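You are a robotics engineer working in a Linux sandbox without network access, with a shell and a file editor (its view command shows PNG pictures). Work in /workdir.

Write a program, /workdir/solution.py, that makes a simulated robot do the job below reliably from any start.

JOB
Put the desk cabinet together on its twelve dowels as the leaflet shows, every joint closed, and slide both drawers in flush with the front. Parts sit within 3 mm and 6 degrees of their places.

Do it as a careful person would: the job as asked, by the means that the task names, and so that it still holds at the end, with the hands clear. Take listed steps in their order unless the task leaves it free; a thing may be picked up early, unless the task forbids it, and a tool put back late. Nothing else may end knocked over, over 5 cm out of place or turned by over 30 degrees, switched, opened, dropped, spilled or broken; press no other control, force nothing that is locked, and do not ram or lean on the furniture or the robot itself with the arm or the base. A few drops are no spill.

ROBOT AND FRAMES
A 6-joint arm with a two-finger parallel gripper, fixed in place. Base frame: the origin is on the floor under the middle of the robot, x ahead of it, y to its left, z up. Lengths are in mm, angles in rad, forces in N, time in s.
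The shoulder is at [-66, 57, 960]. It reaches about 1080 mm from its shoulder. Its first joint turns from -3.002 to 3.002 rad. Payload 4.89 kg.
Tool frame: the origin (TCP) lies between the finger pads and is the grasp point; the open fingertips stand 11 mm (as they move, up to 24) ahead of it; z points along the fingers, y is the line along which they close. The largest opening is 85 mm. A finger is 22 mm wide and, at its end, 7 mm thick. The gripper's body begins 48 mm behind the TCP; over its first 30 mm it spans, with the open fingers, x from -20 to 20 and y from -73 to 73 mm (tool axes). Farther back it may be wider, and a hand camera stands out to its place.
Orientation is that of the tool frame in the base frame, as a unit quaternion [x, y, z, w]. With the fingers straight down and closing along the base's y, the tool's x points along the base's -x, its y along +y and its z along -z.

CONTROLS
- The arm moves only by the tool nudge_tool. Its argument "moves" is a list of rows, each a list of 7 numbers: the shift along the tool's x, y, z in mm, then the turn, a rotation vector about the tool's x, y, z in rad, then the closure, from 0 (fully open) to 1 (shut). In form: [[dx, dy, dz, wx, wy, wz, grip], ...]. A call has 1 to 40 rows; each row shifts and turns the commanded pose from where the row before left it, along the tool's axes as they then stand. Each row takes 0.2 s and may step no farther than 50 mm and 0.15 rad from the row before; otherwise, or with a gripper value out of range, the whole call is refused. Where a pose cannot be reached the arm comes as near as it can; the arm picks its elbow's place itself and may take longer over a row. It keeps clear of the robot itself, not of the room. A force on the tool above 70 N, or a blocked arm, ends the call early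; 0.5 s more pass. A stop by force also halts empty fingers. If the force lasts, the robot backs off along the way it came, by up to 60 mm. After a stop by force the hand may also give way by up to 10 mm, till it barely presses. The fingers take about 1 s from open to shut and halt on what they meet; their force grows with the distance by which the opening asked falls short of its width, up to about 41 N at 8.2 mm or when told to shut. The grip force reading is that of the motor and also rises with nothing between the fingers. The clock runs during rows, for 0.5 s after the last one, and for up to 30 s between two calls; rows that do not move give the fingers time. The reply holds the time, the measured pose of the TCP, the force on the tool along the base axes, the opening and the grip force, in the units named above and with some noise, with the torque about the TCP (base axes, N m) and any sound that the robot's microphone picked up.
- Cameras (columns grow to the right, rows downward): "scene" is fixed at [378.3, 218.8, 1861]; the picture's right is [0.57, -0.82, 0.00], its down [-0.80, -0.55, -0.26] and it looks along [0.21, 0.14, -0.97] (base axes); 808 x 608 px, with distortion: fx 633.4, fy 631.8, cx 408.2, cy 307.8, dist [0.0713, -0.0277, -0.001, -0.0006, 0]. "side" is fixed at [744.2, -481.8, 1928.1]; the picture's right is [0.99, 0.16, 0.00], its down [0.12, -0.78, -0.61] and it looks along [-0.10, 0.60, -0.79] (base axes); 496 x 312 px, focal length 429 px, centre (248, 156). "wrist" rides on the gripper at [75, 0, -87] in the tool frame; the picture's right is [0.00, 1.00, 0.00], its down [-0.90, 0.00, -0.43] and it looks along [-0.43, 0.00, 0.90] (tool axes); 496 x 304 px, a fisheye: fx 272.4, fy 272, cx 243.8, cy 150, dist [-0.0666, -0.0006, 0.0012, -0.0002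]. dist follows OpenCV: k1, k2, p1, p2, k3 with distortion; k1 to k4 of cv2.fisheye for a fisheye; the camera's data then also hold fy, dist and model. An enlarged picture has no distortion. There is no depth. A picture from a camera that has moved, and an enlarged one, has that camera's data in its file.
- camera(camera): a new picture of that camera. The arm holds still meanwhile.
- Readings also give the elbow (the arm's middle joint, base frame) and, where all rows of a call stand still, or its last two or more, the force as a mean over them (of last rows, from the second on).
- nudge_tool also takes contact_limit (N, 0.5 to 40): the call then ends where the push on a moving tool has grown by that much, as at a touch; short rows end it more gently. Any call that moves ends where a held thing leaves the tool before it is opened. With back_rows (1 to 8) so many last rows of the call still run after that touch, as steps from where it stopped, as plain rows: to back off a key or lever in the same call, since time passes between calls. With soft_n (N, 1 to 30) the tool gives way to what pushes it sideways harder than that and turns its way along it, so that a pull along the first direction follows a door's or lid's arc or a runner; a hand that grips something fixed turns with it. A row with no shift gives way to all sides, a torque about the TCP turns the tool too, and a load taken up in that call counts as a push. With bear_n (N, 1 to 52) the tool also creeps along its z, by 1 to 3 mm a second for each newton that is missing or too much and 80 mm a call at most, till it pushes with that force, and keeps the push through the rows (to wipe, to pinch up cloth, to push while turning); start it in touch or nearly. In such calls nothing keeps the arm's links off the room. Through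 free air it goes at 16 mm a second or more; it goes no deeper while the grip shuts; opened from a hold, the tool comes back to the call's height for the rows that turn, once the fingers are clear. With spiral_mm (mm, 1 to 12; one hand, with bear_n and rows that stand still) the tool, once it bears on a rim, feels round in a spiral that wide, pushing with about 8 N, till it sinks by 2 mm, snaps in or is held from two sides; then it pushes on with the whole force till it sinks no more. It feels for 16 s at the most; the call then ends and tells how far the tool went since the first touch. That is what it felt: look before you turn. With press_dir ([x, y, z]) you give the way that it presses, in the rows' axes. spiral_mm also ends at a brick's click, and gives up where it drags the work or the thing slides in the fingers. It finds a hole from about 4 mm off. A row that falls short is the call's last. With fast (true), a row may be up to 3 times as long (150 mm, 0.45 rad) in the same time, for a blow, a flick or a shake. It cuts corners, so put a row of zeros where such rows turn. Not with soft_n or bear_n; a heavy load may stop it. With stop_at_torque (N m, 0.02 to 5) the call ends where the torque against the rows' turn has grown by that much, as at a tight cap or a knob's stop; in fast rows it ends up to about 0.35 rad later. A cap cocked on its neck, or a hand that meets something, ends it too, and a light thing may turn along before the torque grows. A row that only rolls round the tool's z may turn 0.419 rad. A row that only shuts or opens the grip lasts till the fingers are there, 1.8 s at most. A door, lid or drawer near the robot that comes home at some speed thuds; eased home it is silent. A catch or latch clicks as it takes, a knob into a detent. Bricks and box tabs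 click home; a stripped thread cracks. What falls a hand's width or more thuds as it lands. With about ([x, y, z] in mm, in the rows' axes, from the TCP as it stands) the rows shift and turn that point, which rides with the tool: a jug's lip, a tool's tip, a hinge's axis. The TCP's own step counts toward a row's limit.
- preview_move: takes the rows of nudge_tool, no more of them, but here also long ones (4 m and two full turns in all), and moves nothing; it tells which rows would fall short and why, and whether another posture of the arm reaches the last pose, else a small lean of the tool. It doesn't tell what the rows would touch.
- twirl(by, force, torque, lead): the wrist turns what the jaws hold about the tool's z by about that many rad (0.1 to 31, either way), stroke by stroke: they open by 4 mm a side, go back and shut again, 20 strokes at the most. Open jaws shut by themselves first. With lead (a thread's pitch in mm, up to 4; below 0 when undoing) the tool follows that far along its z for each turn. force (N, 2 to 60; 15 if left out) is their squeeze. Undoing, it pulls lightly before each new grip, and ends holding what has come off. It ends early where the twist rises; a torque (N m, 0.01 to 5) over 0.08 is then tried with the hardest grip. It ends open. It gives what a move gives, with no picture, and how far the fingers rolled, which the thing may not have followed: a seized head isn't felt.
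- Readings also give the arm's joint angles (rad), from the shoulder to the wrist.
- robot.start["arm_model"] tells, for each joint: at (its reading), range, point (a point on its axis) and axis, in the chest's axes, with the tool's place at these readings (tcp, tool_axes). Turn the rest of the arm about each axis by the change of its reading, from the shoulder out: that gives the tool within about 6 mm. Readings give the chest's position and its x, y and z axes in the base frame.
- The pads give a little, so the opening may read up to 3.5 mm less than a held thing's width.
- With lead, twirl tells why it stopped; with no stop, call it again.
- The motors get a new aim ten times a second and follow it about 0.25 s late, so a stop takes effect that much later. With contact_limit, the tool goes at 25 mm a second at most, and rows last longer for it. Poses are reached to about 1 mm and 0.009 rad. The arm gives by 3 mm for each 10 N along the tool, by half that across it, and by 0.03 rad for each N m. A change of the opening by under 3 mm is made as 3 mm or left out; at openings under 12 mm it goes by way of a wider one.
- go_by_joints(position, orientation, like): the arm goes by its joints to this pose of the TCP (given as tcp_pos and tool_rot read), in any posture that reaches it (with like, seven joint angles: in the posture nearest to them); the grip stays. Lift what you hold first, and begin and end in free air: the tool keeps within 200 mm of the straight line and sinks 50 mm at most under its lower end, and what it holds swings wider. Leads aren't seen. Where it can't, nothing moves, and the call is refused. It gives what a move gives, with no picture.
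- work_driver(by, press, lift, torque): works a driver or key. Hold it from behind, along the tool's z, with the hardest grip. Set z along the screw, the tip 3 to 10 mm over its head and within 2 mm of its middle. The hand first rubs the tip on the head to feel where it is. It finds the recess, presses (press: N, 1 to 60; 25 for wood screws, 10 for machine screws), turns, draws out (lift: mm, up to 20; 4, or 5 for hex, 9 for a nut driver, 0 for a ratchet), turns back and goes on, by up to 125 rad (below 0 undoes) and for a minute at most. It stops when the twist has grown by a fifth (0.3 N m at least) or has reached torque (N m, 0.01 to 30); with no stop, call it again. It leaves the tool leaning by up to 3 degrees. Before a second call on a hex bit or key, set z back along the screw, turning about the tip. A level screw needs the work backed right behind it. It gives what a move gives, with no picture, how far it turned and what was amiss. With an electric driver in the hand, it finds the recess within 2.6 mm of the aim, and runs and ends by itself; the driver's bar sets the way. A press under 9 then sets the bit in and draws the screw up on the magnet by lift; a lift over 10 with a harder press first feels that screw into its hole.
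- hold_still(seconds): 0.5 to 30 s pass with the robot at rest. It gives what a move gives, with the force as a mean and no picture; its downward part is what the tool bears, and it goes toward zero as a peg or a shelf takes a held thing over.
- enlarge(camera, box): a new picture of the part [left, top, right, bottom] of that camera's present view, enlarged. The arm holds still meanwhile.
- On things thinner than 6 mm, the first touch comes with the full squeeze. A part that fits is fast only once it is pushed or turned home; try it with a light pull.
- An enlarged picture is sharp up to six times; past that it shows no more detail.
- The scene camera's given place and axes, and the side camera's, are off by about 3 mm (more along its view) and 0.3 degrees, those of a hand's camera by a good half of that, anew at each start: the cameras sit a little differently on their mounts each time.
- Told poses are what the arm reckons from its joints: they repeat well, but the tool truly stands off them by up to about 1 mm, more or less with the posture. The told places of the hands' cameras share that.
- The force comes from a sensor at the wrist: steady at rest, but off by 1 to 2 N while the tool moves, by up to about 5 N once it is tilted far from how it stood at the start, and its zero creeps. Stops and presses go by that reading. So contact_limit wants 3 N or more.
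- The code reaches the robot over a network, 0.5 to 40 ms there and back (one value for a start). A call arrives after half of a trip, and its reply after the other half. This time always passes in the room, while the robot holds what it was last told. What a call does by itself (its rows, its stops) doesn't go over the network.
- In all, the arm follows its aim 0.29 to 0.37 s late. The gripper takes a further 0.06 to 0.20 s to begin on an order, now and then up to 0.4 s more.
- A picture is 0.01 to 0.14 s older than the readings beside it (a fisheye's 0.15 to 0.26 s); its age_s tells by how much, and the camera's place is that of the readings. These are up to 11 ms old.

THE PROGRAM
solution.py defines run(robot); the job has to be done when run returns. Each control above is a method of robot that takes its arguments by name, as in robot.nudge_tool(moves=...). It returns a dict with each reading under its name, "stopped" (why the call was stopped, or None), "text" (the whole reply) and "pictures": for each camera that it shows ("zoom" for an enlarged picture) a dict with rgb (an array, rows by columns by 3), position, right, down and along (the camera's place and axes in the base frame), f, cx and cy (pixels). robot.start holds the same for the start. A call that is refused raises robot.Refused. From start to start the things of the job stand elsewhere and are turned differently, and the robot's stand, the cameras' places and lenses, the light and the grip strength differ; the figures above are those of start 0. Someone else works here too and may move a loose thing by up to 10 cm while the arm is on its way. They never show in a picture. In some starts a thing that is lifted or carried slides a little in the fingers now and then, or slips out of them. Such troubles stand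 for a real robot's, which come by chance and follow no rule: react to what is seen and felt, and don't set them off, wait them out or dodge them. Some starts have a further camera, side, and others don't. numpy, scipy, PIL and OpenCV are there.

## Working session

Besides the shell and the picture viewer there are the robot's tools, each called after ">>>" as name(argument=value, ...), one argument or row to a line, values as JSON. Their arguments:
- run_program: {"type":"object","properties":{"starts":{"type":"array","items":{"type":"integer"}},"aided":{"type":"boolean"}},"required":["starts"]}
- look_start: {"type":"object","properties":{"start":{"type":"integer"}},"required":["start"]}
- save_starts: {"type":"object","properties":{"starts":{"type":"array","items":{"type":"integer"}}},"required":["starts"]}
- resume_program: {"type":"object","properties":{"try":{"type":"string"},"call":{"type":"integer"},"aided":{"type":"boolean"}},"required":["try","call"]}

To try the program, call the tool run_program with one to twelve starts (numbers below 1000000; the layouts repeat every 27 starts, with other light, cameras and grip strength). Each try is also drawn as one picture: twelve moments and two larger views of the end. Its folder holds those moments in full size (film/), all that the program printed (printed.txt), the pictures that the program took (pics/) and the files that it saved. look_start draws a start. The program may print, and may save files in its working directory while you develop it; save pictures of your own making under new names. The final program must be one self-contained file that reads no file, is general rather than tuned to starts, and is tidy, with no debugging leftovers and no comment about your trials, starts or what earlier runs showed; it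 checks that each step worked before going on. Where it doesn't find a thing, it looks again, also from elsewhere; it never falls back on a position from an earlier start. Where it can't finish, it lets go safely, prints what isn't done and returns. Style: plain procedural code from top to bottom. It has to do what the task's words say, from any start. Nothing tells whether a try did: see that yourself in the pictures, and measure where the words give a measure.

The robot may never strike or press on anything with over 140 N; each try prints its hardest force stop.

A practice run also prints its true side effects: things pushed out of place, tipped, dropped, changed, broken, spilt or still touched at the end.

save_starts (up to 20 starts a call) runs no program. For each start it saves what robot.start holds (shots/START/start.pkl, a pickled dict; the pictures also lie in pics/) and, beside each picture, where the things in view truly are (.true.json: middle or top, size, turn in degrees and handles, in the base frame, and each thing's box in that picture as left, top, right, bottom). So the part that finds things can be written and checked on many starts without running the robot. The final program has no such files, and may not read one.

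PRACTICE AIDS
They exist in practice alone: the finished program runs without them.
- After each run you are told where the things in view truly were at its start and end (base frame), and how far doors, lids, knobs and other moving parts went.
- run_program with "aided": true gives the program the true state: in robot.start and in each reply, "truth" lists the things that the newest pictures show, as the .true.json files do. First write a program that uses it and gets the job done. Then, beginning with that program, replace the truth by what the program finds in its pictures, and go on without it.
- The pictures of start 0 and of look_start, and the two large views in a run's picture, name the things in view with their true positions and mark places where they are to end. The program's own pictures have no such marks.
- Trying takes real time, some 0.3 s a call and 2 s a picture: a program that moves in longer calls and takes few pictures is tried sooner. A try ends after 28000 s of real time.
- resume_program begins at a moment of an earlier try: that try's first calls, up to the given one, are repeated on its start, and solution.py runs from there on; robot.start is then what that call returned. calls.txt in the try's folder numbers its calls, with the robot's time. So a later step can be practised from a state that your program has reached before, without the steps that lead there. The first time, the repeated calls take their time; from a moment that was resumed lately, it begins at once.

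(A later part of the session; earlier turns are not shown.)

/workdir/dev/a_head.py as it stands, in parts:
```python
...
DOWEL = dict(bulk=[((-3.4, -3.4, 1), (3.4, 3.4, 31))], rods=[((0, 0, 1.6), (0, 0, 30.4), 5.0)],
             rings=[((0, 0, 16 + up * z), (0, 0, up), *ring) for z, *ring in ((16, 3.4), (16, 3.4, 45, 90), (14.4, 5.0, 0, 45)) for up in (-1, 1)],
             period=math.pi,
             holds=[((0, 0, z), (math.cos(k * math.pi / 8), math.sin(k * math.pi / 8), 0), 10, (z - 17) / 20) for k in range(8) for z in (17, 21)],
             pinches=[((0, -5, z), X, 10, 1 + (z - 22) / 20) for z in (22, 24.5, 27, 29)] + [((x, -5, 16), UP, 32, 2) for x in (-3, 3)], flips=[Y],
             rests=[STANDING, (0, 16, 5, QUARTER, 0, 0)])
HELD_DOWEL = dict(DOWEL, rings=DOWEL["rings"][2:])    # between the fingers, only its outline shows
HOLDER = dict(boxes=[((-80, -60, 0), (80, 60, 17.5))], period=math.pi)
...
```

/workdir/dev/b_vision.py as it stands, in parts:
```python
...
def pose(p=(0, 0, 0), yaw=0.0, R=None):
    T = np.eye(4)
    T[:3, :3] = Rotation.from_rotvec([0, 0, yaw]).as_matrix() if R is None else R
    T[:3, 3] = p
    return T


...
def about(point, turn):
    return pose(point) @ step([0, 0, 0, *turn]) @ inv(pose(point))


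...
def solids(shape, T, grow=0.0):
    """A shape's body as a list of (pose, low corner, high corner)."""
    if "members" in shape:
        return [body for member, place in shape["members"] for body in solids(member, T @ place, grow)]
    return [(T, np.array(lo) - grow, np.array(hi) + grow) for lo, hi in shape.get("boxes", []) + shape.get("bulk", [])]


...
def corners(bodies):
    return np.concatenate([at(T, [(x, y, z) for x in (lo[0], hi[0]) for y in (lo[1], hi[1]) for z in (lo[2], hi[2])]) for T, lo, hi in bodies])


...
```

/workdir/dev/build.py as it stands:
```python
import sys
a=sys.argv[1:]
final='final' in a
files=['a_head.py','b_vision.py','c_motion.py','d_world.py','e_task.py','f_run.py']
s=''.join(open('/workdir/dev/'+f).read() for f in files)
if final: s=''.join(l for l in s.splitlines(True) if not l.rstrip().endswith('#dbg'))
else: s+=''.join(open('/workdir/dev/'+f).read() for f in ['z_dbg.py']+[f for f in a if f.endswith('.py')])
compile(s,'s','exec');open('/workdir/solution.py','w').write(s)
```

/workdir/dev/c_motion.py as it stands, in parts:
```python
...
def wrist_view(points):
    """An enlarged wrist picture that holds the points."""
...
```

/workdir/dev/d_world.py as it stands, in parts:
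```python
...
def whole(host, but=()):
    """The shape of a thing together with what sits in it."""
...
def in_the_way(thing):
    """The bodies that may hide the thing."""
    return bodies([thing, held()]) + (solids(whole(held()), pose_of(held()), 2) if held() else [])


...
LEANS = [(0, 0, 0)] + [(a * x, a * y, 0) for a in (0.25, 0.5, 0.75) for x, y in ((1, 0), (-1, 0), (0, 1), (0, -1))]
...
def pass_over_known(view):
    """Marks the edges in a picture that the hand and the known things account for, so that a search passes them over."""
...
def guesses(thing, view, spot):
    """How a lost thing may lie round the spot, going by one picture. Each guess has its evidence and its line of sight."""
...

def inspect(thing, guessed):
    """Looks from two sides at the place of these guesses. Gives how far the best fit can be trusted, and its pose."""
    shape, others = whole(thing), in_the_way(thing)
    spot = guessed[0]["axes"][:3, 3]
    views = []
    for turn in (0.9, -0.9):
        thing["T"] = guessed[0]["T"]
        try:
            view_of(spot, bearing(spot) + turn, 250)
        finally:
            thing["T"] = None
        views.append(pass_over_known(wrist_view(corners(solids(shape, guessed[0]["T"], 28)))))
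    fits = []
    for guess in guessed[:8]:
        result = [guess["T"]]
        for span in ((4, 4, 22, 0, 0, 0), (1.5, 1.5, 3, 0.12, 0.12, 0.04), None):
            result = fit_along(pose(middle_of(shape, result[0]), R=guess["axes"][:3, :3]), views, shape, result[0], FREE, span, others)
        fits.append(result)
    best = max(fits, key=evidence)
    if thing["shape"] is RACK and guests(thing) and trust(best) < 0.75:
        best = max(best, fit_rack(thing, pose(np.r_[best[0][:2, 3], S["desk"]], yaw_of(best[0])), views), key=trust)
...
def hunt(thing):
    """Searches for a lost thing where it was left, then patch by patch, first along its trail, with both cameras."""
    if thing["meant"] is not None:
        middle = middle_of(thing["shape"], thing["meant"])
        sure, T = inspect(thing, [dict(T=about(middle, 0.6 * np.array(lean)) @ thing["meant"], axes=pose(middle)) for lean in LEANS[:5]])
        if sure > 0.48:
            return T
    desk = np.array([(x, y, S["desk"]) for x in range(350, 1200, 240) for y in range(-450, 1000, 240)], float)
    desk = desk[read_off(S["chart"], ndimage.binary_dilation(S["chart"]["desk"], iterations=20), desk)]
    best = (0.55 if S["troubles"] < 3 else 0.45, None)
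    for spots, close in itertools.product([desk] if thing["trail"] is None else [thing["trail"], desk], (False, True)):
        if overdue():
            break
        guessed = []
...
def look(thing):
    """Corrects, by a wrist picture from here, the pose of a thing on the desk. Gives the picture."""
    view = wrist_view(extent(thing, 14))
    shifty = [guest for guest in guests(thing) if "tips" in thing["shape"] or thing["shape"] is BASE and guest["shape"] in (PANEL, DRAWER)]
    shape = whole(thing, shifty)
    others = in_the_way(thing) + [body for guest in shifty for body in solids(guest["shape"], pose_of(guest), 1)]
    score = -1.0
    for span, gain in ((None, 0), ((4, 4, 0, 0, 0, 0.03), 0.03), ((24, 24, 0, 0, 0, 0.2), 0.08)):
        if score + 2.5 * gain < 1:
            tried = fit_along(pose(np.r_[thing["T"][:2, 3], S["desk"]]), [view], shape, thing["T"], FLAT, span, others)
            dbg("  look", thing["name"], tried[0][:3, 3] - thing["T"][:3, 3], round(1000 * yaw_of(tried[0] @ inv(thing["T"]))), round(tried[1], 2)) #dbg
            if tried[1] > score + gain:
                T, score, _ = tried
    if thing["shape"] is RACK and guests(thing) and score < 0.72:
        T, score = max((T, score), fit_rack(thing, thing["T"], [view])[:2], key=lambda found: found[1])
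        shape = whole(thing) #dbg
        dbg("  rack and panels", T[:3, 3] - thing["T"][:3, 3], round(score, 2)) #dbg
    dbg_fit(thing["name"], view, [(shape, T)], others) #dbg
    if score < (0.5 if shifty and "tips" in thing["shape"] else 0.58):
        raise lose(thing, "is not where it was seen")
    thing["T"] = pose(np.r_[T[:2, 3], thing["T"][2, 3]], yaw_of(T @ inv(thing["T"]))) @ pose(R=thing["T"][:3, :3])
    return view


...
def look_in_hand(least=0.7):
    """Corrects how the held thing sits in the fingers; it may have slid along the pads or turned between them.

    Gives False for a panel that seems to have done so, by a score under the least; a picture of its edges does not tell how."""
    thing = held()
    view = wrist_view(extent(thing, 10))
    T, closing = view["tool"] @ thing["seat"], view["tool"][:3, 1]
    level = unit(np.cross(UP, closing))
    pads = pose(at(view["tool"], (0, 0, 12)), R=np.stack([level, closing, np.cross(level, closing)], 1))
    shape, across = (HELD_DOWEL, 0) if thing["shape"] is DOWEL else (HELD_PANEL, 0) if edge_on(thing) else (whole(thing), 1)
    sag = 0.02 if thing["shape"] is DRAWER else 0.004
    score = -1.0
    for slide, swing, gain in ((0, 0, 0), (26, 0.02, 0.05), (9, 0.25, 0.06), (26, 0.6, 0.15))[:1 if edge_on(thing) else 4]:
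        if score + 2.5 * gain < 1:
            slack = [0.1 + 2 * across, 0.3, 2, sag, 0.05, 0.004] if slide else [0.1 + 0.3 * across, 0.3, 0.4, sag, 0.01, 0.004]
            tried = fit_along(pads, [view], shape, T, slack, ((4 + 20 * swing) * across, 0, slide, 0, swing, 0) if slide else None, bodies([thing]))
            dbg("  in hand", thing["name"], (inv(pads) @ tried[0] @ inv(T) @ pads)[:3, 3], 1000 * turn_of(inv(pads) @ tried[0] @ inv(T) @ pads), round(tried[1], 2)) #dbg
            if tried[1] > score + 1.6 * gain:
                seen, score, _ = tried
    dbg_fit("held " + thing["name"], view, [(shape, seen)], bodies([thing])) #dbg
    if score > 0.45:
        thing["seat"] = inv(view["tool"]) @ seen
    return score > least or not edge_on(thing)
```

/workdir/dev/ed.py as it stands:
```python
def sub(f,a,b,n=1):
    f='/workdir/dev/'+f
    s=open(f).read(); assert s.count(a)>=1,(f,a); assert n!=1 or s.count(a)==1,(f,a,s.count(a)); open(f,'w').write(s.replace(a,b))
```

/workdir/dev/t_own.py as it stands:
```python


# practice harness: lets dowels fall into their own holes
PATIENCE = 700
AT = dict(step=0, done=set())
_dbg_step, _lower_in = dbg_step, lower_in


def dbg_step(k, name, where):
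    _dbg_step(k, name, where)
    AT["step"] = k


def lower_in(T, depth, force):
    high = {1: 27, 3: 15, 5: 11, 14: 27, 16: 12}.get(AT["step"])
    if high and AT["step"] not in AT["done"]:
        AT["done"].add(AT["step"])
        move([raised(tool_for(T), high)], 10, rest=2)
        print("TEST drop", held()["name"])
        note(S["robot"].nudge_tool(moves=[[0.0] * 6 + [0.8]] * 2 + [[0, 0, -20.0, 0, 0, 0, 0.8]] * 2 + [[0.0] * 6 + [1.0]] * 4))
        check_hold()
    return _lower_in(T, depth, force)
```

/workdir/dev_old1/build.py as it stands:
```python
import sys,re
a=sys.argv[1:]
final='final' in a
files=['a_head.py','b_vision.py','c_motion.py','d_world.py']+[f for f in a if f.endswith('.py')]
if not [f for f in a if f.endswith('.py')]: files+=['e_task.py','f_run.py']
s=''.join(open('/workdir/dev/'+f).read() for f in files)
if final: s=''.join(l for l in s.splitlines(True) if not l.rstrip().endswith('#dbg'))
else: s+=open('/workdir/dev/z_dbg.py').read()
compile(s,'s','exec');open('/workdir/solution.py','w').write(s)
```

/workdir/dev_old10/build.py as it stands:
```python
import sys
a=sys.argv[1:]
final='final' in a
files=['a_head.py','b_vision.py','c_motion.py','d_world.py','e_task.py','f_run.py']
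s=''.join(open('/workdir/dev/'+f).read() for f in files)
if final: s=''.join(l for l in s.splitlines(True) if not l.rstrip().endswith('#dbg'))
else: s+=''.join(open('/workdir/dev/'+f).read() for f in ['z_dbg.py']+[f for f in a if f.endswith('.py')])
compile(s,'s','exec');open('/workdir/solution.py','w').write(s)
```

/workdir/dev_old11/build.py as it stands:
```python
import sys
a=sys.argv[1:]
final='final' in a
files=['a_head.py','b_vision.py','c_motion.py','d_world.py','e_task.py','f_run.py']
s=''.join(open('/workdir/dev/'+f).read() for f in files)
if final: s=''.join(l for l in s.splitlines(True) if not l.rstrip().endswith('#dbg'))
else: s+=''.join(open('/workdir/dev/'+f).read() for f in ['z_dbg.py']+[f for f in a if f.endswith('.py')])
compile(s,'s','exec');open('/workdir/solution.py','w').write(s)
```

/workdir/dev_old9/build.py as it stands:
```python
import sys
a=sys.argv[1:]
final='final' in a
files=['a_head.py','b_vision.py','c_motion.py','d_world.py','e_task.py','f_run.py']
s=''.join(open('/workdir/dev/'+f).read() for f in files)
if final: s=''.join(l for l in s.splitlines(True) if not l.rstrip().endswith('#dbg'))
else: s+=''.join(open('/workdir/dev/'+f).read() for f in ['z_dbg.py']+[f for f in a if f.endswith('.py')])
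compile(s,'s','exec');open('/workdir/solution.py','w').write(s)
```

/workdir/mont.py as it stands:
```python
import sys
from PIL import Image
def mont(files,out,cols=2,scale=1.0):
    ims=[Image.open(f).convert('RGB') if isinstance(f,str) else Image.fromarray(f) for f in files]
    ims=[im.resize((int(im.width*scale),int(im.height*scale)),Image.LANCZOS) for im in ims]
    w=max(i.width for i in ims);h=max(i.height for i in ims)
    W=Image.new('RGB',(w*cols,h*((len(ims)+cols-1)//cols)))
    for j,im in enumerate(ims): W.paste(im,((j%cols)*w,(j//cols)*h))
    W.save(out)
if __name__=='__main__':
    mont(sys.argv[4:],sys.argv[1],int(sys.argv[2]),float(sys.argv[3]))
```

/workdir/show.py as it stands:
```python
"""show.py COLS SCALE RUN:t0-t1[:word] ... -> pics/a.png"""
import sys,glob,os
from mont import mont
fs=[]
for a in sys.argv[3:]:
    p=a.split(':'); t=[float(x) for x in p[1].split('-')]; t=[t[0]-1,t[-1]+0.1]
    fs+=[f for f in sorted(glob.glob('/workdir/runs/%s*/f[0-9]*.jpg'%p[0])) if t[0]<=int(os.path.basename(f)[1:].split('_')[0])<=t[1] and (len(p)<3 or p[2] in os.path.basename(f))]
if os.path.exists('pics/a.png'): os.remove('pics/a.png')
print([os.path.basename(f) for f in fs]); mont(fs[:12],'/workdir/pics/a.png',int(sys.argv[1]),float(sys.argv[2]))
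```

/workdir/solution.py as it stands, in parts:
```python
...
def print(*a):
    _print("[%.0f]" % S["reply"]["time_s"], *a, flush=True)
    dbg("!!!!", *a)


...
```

```bash
cd /workdir/dev; python3 - <<'E'
from ed import sub
sub('a_head.py','''HELD_DOWEL = dict(DOWEL, rings=DOWEL["rings"][2:])    # between the fingers, only its outline shows''','''BARE_DOWEL = dict(DOWEL, rings=DOWEL["rings"][2:])    # its outline, without the faint rims of its ends''')
sub('d_world.py','(HELD_DOWEL, 0)','(BARE_DOWEL, 0)')
sub('d_world.py','''def inspect(thing, guessed):
    """Looks from two sides at the place of these guesses. Gives how far the best fit can be trusted, and its pose."""
    shape, others = whole(thing), in_the_way(thing)
''','''def inspect(thing, guessed, in_hole=False):
    """Looks from two sides at the place of these guesses. Gives how far the best fit can be trusted, and its pose.

    A dowel in a hole shares edges with the hole, so there the known edges count as well."""
    shape, others = BARE_DOWEL if in_hole else whole(thing), in_the_way(thing)
''')
sub('d_world.py','''        views.append(pass_over_known(wrist_view(corners(solids(shape, guessed[0]["T"], 28)))))
''','''        view = wrist_view(corners(solids(shape, guessed[0]["T"], 28)))
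        views.append(view if in_hole else pass_over_known(view))
''')
sub('d_world.py','''        sure, T = inspect(thing, [dict(T=about(middle, 0.6 * np.array(lean)) @ thing["meant"], axes=pose(middle)) for lean in LEANS[:5]])
''','''        guessed = [dict(T=about(middle, 0.6 * np.array(lean)) @ thing["meant"], axes=pose(middle)) for lean in LEANS[:5]]
        sure, T = inspect(thing, guessed, thing["shape"] is DOWEL)
''')
sub('d_world.py','''    shape = whole(thing, shifty)
''','''    shape = BARE_DOWEL if thing["shape"] is DOWEL else whole(thing, shifty)
''')
E
grep -n HELD_DOWEL [a-f]_*.py; python3 build.py t_own.py
```

```text
(no output)
```

>>> run_program(
  starts=[26,53],
  aided=true,
)

```text
start 26: the program ran to its end; ended at 1558 s after 776 calls; force stops 0; side effects: none; picture: runs/057_start26/film.png
truly, at the start (base frame, mm): cabinet base middle [694.0, 452.0, 750.0], turned -50.0 degrees; beech dowel middle [339.0, 614.0, 762.0], turned -48.0 degrees; beech dowel middle [366.0, 584.0, 762.0], turned -48.0 degrees; beech dowel middle [393.0, 554.0, 762.0], turned -48.0 degrees; beech dowel middle [419.0, 524.0, 762.0], turned -48.0 degrees; beech dowel middle [369.0, 640.0, 762.0], turned -48.0 degrees; beech dowel middle [396.0, 611.0, 762.0], turned -48.0 degrees; beech dowel middle [423.0, 581.0, 762.0], turned -48.0 degrees; beech dowel middle [449.0, 551.0, 762.0], turned -48.0 degrees; beech dowel middle [399.0, 667.0, 762.0], turned -48.0 degrees; beech dowel middle [426.0, 637.0, 762.0], turned -48.0 degrees; beech dowel middle [452.0, 607.0, 762.0], turned -48.0 degrees; beech dowel middle [479.0, 578.0, 762.0], turned -48.0 degrees; cabinet upright middle [575.0, 361.0, 770.0], turned 9.0 degrees; cabinet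 upright middle [735.0, 263.0, 770.0], turned 129.0 degrees; cabinet upright middle [956.0, 77.0, 770.0], turned -35.0 degrees
truly, at the end (base frame, mm): cabinet base middle [691.0, 451.0, 750.0], turned -49.0 degrees; cabinet upright middle [691.0, 451.0, 791.0], turned -50.0 degrees; cabinet upright middle [620.0, 532.0, 791.0], turned -49.0 degrees; cabinet upright middle [762.0, 369.0, 791.0], turned -49.0 degrees; thin back panel middle [699.0, 529.0, 786.0], turned -49.0 degrees; yellow drawer middle [641.0, 480.0, 790.0], turned -49.0 degrees; thin back panel middle [767.0, 445.0, 786.0], turned -49.0 degrees; teal drawer middle [713.0, 399.0, 790.0], turned -49.0 degrees; cabinet top middle [691.0, 450.0, 843.0], turned 131.0 degrees; dowel block middle [409.0, 596.0, 749.0], turned -48.0 degrees
[61] TEST drop dowel 9
[65] lower dowel: the dowel 9 slipped in the fingers
[183] TEST drop dowel 11
[186] lower dowel: the dowel 11 slipped in the fingers
[268] TEST drop dowel 12
[271] lower dowel: the dowel 12 slipped in the fingers
[375] outer upright: the upright 3 slipped in the fingers
[653] TEST drop dowel 7
[656] upper dowel: the dowel 7 slipped in the fingers
[733] TEST drop dowel 1
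[737] upper dowel: the dowel 1 slipped in the fingers
[1558] The cabinet is together and both drawers are in.
[1558] TRUE beech dowel 12 ['24', '77']
[1558] TRUE cabinet base (0 0 10 y-0 t0)
[1558] TRUE cabinet upright (-108 -0 51 y-0 t180) (0 0 51 y-1 t0) (108 -0 51 y-0 t0)

start 53: the program ran to its end; ended at 1074 s after 584 calls; force stops 0; side effects: none; picture: runs/057_start53/film.png
truly, at the start (base frame, mm): cabinet base middle [694.0, 452.0, 750.0], turned -50.0 degrees; beech dowel middle [340.0, 614.0, 762.0], turned -48.0 degrees; beech dowel middle [366.0, 584.0, 762.0], turned -48.0 degrees; beech dowel middle [393.0, 554.0, 762.0], turned -48.0 degrees; beech dowel middle [420.0, 524.0, 762.0], turned -48.0 degrees; beech dowel middle [370.0, 640.0, 762.0], turned -48.0 degrees; beech dowel middle [396.0, 610.0, 762.0], turned -48.0 degrees; beech dowel middle [423.0, 581.0, 762.0], turned -48.0 degrees; beech dowel middle [449.0, 551.0, 762.0], turned -48.0 degrees; beech dowel middle [399.0, 667.0, 762.0], turned -48.0 degrees; beech dowel middle [426.0, 637.0, 762.0], turned -48.0 degrees; beech dowel middle [453.0, 607.0, 762.0], turned -48.0 degrees; beech dowel middle [479.0, 577.0, 762.0], turned -48.0 degrees; cabinet upright middle [575.0, 361.0, 770.0], turned 9.0 degrees; cabinet upright middle [735.0, 262.0, 770.0], turned 129.0 degrees; cabinet upright middle [956.0, 77.0, 770.0], turned -35.0 degrees
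truly, at the end (base frame, mm): cabinet base middle [694.0, 452.0, 750.0], turned -50.0 degrees; cabinet upright middle [695.0, 453.0, 791.0], turned -51.0 degrees; cabinet upright middle [625.0, 535.0, 791.0], turned 130.0 degrees; cabinet upright middle [764.0, 369.0, 791.0], turned -50.0 degrees; thin back panel middle [701.0, 529.0, 786.0], turned -50.0 degrees; yellow drawer middle [644.0, 482.0, 790.0], turned -50.0 degrees; thin back panel middle [770.0, 445.0, 786.0], turned -50.0 degrees; teal drawer middle [715.0, 399.0, 790.0], turned -50.0 degrees; cabinet top middle [694.0, 452.0, 843.0], turned 130.0 degrees; dowel block middle [410.0, 596.0, 749.0], turned -48.0 degrees
[62] TEST drop dowel 9
[66] lower dowel: the dowel 9 slipped in the fingers
[185] TEST drop dowel 11
[188] lower dowel: the dowel 11 slipped in the fingers
[270] TEST drop dowel 12
[273] lower dowel: the dowel 12 slipped in the fingers
[537] TEST drop dowel 7
[540] upper dowel: the dowel 7 slipped in the fingers
[658] TEST drop dowel 1
[661] upper dowel: the dowel 1 slipped in the fingers
[1074] The cabinet is together and both drawers are in.
[1074] TRUE beech dowel 12 ['24', '77']
[1074] TRUE cabinet base (0 0 10 y-0 t0)
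[1074] TRUE cabinet upright (-108 1 51 y-0 t0) (-0 1 51 y-1 t0) (109 0 51 y-0 t0)
```

```bash
cd /workdir; for s in 26 53; do grep "=== step\|!!!!\|inspected\|from its hole\|shove\|pressed\|slide cab" runs/057_start$s/log.txt | grep -v "pressed -\?0\." | cut -c1-150 | head -110; echo; done
```

```text
[0] === step 0 find the parts () real 0 cpu 0
[43] === step 1 lower dowel (-108.0, -40.0, False) real 35 cpu 10
[61] !!!! TEST drop dowel 9
[65] !!!! lower dowel: the dowel 9 slipped in the fingers
[86]     inspected dowel 9 [593.4 508.5 775.6] [ -0.3  -1.1 100. ] 0.89 0.89 [55, 22, 62, 55, 22]
[86]   dowel from its hole [-0.3 -0.3  0. ] 0.0
[135] === step 2 lower dowel (-108.0, 40.0, False) real 104 cpu 12
[163] === step 3 lower dowel (0.0, -40.0, False) real 124 cpu 12
[183] !!!! TEST drop dowel 11
[186] !!!! lower dowel: the dowel 11 slipped in the fingers
[209]     inspected dowel 11 [663.1 426.2 764.9] [ -0.7  -0.6 100. ] 0.87 0.85 [35, 35, 35, 35, 35]
[209]   dowel from its hole [ -0.3  -0.1 -12.3] 0.008770758862017477
[214] === step 4 lower dowel (0.0, 40.0, False) real 161 cpu 14
[246] === step 5 lower dowel (108.0, -40.0, False) real 186 cpu 15
[268] !!!! TEST drop dowel 12
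[271] !!!! lower dowel: the dowel 12 slipped in the fingers
[295]     inspected dowel 12 [732.3 343.8 765.1] [ -1.4   0.7 100. ] 0.9 0.88 [37, 37, 37, 37, 37]
[295]   dowel from its hole [ -0.7   0.1 -12.1] 0.01519770682452869
[300] === step 6 lower dowel (108.0, 40.0, False) real 225 cpu 16
[332] === step 7 middle upright (0,) real 245 cpu 17
[362] === step 8 bring the cabinet within reach (False,) real 268 cpu 18
[362] === step 9 outer upright (-108.0,) real 268 cpu 18
[375] !!!! outer upright: the upright 3 slipped in the fingers
[407]     inspected upright 3 [702.4 274.9 759.9] [ -0.6  93.1 -36.5] 0.89 0.89 [200, 200, 66, 66, 200, 200, -34, -34]
[511] === step 10 outer upright (108.0,) real 402 cpu 27
[543] === step 11 make room for the drawers (True,) real 432 cpu 28
[543] === step 12 back panel (-54.0,) real 432 cpu 28
[590] === step 13 back panel (54.0,) real 474 cpu 28
[634] === step 14 upper dowel (-108.0, -40.0, True) real 512 cpu 29
[653] !!!! TEST drop dowel 7
[656] !!!! upper dowel: the dowel 7 slipped in the fingers
[678]     inspected dowel 7 [593.2 507.8 818. ] [ 4.4  0.  99.9] 0.89 0.61 [26, 26, 26, 26, 26]
[678]   dowel from its hole [  1.2  -0.5 -19.4] 0.043880366309039937
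[683] === step 15 upper dowel (-108.0, 40.0, True) real 549 cpu 30
[715] === step 16 upper dowel (0.0, -40.0, True) real 572 cpu 31
[733] !!!! TEST drop dowel 1
[737] !!!! upper dowel: the dowel 1 slipped in the fingers
[760]     inspected dowel 1 [662.5 426.5 816.2] [-5.5  2.1 99.8] 0.48 0.3 [6, 2, 5, -1, 5]
[778]     inspected dowel 1 [418.9 520.1 746.5] [-26.8  15.6  95.1] 0.56 0.41 [15, 2, 12, 6, 13, 10, 8]
[788]     inspected dowel 1 [368.  647.6 750.5] [ 4.9 65.1 75.7] 0.52 0.52 [6, 11, 11, 7, 10, -3, 0]
[798]     inspected dowel 1 [486.5 577.3 751.9] [ 13.9 -62.2  77.1] 0.5 0.5 [-19, 0, 9, 6, 11, 9]
[817]     inspected dowel 1 [674.3 433.1 823. ] [-93.   -1.7  36.7] 0.47 0.47 [-2, 2, 2, 8, -7, -6, 3, 10]
[828]     inspected dowel 1 [419.4 520.6 746.4] [-12.4 -22.9  96.5] 0.47 0.34 [-20, -22, 8, 6, 0, -12, 0, 0]
[838]     inspected dowel 1 [364.3 590.8 750. ] [62.5  6.4 77.8] 0.53 0.53 [-11, 12, 9, 12, 11]
[887]     inspected dowel 1 [1018.4 -104.7  760.1] [-23.7  97.2  -0.3] 0.43 0.43 [11, 11, 11, 11, 11, 11, 12, 12]
[898]     inspected dowel 1 [792.3 143.  758.7] [  7.2  77.9 -62.3] 0.14 0.14 [-23, -21, -35, -22, -24, -29, -31, -30]
[911]     inspected dowel 1 [ 388.8 1100.5  742.1] [  1.5 100.    1.9] 0.36 0.36 [-27, -27, 1, 1, -28, -28, -27, -27]
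[928]     inspected dowel 1 [ 974.4 -134.9  734.1] [-7.5 82.  56.8] 0.35 0.35 [0, 0, 0, 0, 1, 1]
[1043]     inspected dowel 1 [ 992.2 -145.3  741.3] [25.2 96.8  0.4] 0.31 0.31 [-26, -26, -18, -18, -19, -19, -5, -5]
[1055]     inspected dowel 1 [ 990.1 -133.8  738.7] [-26.2  96.4   4.7] 0.36 0.36 [-5, -5, 1, 1, 2, 2, 1, 1]
[1069]     inspected dowel 1 [672.9 436.1 821.4] [ 5.  97.7 20.6] 0.57 0.38 [2, 1, 4, 3, 2, -1, -1, 12]
[1081]     inspected dowel 1 [934.  395.1 742.2] [-1.2 95.2 30.7] 0.69 0.23 [0, 0, -7, -7, -6, -6, 7, 7]
[1081]   dowel from its hole [ 0.1 -4.6  5. ] 1.5707963267948963
[1114] === step 17 upper dowel (0.0, 40.0, True) real 930 cpu 104
[1144] === step 18 upper dowel (108.0, -40.0, True) real 954 cpu 105
[1194] === step 19 upper dowel (108.0, 40.0, True) real 1031 cpu 106
[1232] === step 20 top () real 1069 cpu 107
[1342] === step 21 drawer (-54.0,) real 1478 cpu 108
[1431] === step 22 drawer (54.0,) real 1658 cpu 110
[1546] === step 23 put the rack back () real 1809 cpu 115
[1546] === step 24 check the drawers () real 1809 cpu 115
[1552] === step 25 clear the hand () real 1814 cpu 116
[1558] !!!! The cabinet is together and both drawers are in.
[1558] !!!! TRUE beech dowel 12 ['24', '77']
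[1558] !!!! TRUE cabinet base (0 0 10 y-0 t0)
[1558] !!!! TRUE cabinet upright (-108 -0 51 y-0 t180) (0 0 51 y-1 t0) (108 -0 51 y-0 t0)

[0] === step 0 find the parts () real 0 cpu 0
[44] === step 1 lower dowel (-108.0, -40.0, False) real 34 cpu 10
[62] !!!! TEST drop dowel 9
[66] !!!! lower dowel: the dowel 9 slipped in the fingers
[88]     inspected dowel 9 [593.3 509.  774.4] [  2.5   1.1 100. ] 0.93 0.93 [53, 20, 54, 53, 20]
[88]   dowel from its hole [ 0.2 -0.2  0. ] 0.0
[137] === step 2 lower dowel (-108.0, 40.0, False) real 105 cpu 12
[166] === step 3 lower dowel (0.0, -40.0, False) real 124 cpu 12
[185] !!!! TEST drop dowel 11
[188] !!!! lower dowel: the dowel 11 slipped in the fingers
[211]     inspected dowel 11 [663.3 426.6 763.6] [  0.6   0.1 100. ] 0.92 0.85 [36, 36, 36, 37, 37]
[211]   dowel from its hole [  0.2   0.1 -13.1] 0.006463552005031334
[217] === step 4 lower dowel (0.0, 40.0, False) real 161 cpu 14
[248] === step 5 lower dowel (108.0, -40.0, False) real 183 cpu 15
[270] !!!! TEST drop dowel 12
[273] !!!! lower dowel: the dowel 12 slipped in the fingers
[298]     inspected dowel 12 [732.2 344.3 764.1] [ -1.3   0.2 100. ] 0.85 0.83 [34, 34, 34, 34, 34]
[298]   dowel from its hole [ -1.   -0.1 -12.6] 0.013030248286056357
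[303] === step 6 lower dowel (108.0, 40.0, False) real 224 cpu 17
[334] === step 7 middle upright (0,) real 246 cpu 17
[364] === step 8 bring the cabinet within reach (False,) real 267 cpu 18
[364] === step 9 outer upright (-108.0,) real 267 cpu 18
[394] === step 10 outer upright (108.0,) real 291 cpu 18
[427] === step 11 make room for the drawers (True,) real 323 cpu 19
[427] === step 12 back panel (-54.0,) real 323 cpu 19
[474] === step 13 back panel (54.0,) real 365 cpu 19
[518] === step 14 upper dowel (-108.0, -40.0, True) real 402 cpu 20
[537] !!!! TEST drop dowel 7
[540] !!!! upper dowel: the dowel 7 slipped in the fingers
[562]     inspected dowel 7 [594.6 509.3 816.7] [ 3.1  0.9 99.9] 0.91 0.63 [27, 27, 24, 24, 27]
[598]     inspected drawer 2 [802.5 310.7 768.8] [ -0.5  -0.1 100. ] 0.84 0.84 [316, 316, 98, 98, 174, 174, 116, 116]
[598]   dowel from its hole [  0.9   0.2 -19.8] 0.03222159228801745
[606] === step 15 upper dowel (-108.0, 40.0, True) real 487 cpu 43
[638] === step 16 upper dowel (0.0, -40.0, True) real 513 cpu 44
[658] !!!! TEST drop dowel 1
[661] !!!! upper dowel: the dowel 1 slipped in the fingers
[684]     inspected dowel 1 [660.3 425.8 832.3] [ 1.8 23.7 97.1] 0.9 0.9 [50, 49, 20, 18, 49]
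[684]   dowel from its hole [-0.8  0.5 -3.8] 0.23956716266378195
[724] === step 17 upper dowel (0.0, 40.0, True) real 603 cpu 46
[754] === step 18 upper dowel (108.0, -40.0, True) real 627 cpu 47
[785] === step 19 upper dowel (108.0, 40.0, True) real 650 cpu 47
[818] === step 20 top () real 677 cpu 48
[867] === step 21 drawer (-54.0,) real 740 cpu 49
[947] === step 22 drawer (54.0,) real 863 cpu 51
[1062] === step 23 put the rack back () real 1004 cpu 56
[1062] === step 24 check the drawers () real 1004 cpu 56
[1067] === step 25 clear the hand () real 1009 cpu 56
[1074] !!!! The cabinet is together and both drawers are in.
[1074] !!!! TRUE beech dowel 12 ['24', '77']
[1074] !!!! TRUE cabinet base (0 0 10 y-0 t0)
[1074] !!!! TRUE cabinet upright (-108 1 51 y-0 t0) (-0 1 51 y-1 t0) (109 0 51 y-0 t0)
```

View /workdir/runs/057_start26/film.png

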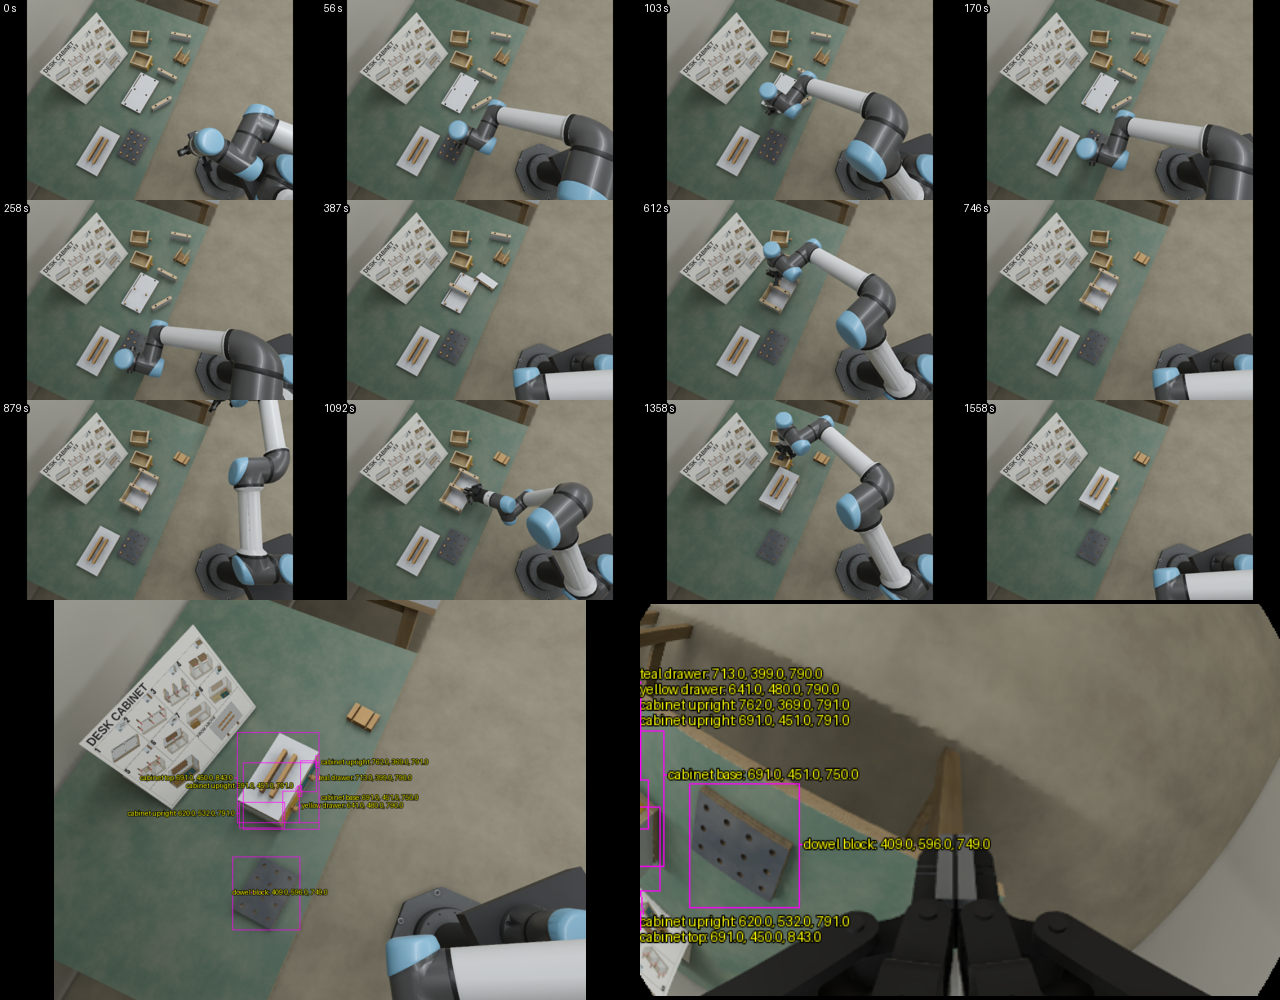

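```bash
cd /workdir; python3 show.py 3 0.6 057_start26:759-760:inspect 057_start26:1068-1069:inspect 057_start26:1084-1100; sed -n '/^\[1081\]/,/=== step 17/p;/=== step 20/,/=== step 21/p' runs/057_start26/log.txt | cut -c1-220 | head -120
```

```text
['f0759_061_inspect_dowel_1.jpg', 'f0759_062_inspect_dowel_1.jpg', 'f1069_127_inspect_dowel_1.jpg', 'f1069_128_inspect_dowel_1.jpg', 'f1087_131_dowel_1.jpg', 'f1098_132_held_dowel_1.jpg', 'f1098_133_base.jpg']
[1081]     inspected dowel 1 [934.  395.1 742.2] [-1.2 95.2 30.7] 0.69 0.23 [0, 0, -7, -7, -6, -6, 7, 7]
[1081]     level [933.1 394.6 744.9] 0.51 0.27 6 7.8
[1081]   dowel from its hole [ 0.1 -4.6  5. ] 1.5707963267948963
[1081] pick dowel 1 lean 60 room 3.1 [ 0.  16.5 39.8]  pinch
[1087]   look dowel 1 [-0.4 -0.6  0.1] -2 0.84
[1087]   look dowel 1 [-0.4 -0.6  0.1] -2 0.85
[1092]   gripped 9.6 [-1.   0.4 -1.5]
[1099]   in hand dowel 1 [0.2 0.4 0.2] [1.  6.2 0.9] 0.73
[1099]   in hand dowel 1 [0.  0.4 2.6] [ 1.2 13.   0.9] 0.69
[1099]   in hand dowel 1 [-0.   0.4  3.4] [ 1.2 15.2  0.9] 0.69
[1099]   look base [0.5 0.2 0.1] 1 0.95
[1099]   base alone [ 0. -0.  0.] 1 0.97
[1099]   seat upright 2 [-0.3  0.7  0. ] [ 0.  -0.1  2.9] 0.98
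[1103]   lowered -0.2 [ 0.3 -0.4]
[1113]   pressed -0.27
[1114] === step 17 upper dowel (0.0, 40.0, True) real 930 cpu 104
[1232] === step 20 top () real 1069 cpu 107
[1232] pick top lean 0 room 8.4 [ 0.   0.  43.8]  
[1240]   look top [-1.4 -1.4  0.1] -3 0.88
[1240]   look top [-1.4 -1.4  0.1] -3 0.88
[1245]   gripped 44.0 [ 0.2 -0.7 -1.1]
[1258]   in hand top [0.1 0.3 0.1] [-4.4  2.2  1. ] 0.85
[1258]   in hand top [0.1 0.3 0.1] [-4.4  2.5  1. ] 0.85
[1258]   in hand top [0.1 0.3 0.1] [-4.4  2.4  1. ] 0.85
[1258]   look base [-1.  -1.   0.1] 1 0.82
[1258]   look base [-1.  -1.   0.1] 1 0.82
[1265]   lowered 4.9 [0.7 0.2]
[1267]        press 4.92 [-0.7  0.3  5.1]
[1269]        press 4.82 [1.5 1.  9. ]
[1270]        press 4.82 [-0.7  1.5 14.9]
[1288]      mv {'bear_n': 10, 'spiral_mm': 3, 'press_dir': [0.0030576844075547245, 0.00439651647143059, 0.9999856605016803]} p [690.6 446.9 868.6] F [5.9 6.9 1.6] M [0.1, -0.02, 0.31] w 44.0 the tool went since the first
[1290]   lowered 2.8 [-0.3  1.2]
[1292]        press 2.62 [1.  0.7 3.1]
[1294]        press 2.32 [1.1 2.8 8.9]
[1296]        press 2.22 [ 1.2  2.8 11.4]
[1314]      mv {'bear_n': 10, 'spiral_mm': 3, 'press_dir': [0.003057684506867159, 0.004396516461976426, 0.9999856605014185]} p [691.4 448.6 866.8] F [1.8 3.  1.5] M [0.0, 0.27, 0.62] w 44.0 the tool went since the first 
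[1315]   lowered 1.8 [ 0.1 -0.1]
[1317]        press 1.82 [0.1 2.4 8.3]
[1319]        press 1.82 [-0.2  3.  17.2]
[1321]        press 1.72 [-1.5  2.2 24.4]
[1333]   pressed 0.28
[1341]   pressed 0.18
[1342] === step 21 drawer (-54.0,) real 1478 cpu 108
```

View /workdir/pics/a.png

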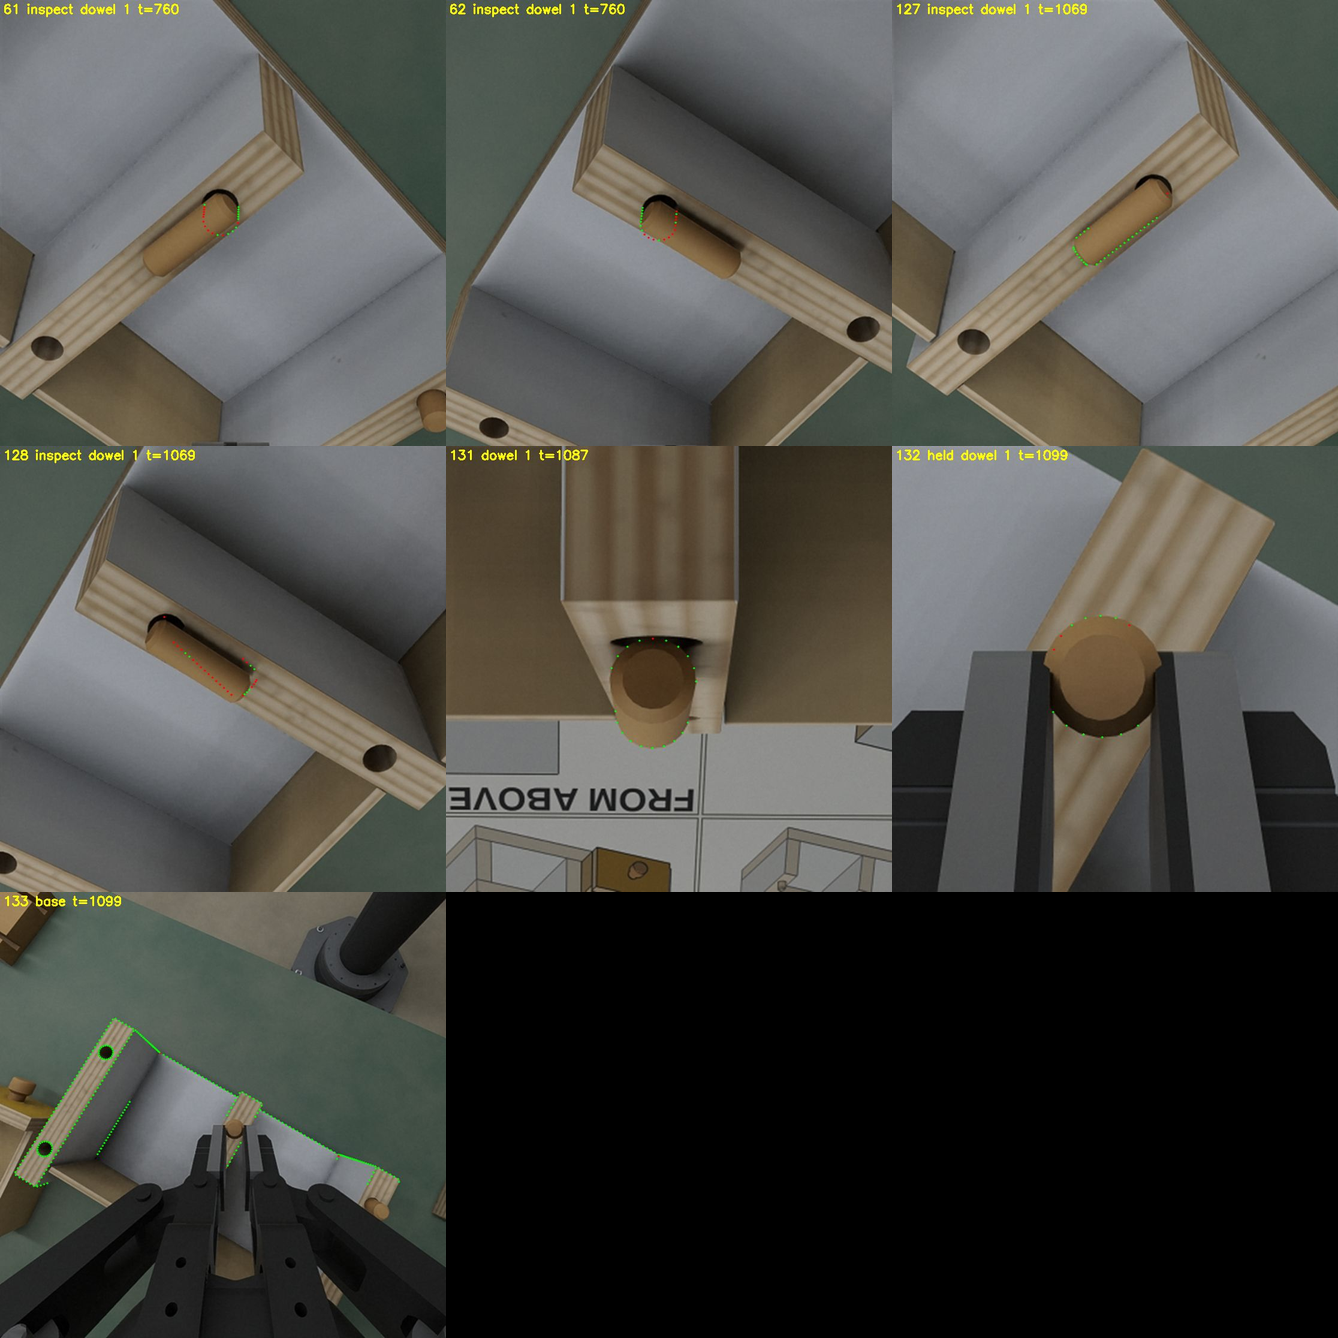

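```bash
cd /workdir; python3 dev/build.py final; grep -n "dbg\|truth\|open(\|pickle" solution.py; python3 -m pyflakes solution.py 2>/dev/null; wc -l solution.py; cp solution.py sol_058.py; rm -rf dev_old12; cp -r dev dev_old12; python3 -c "
for s in (2024,2013,2003,2012,2004,2009,2018,1998,2014,2021): print(s,s%27)"
```

```text
2334 solution.py
2024 26
2013 15
2003 5
2012 14
2004 6
2009 11
2018 20
1998 0
2014 16
2021 23
```

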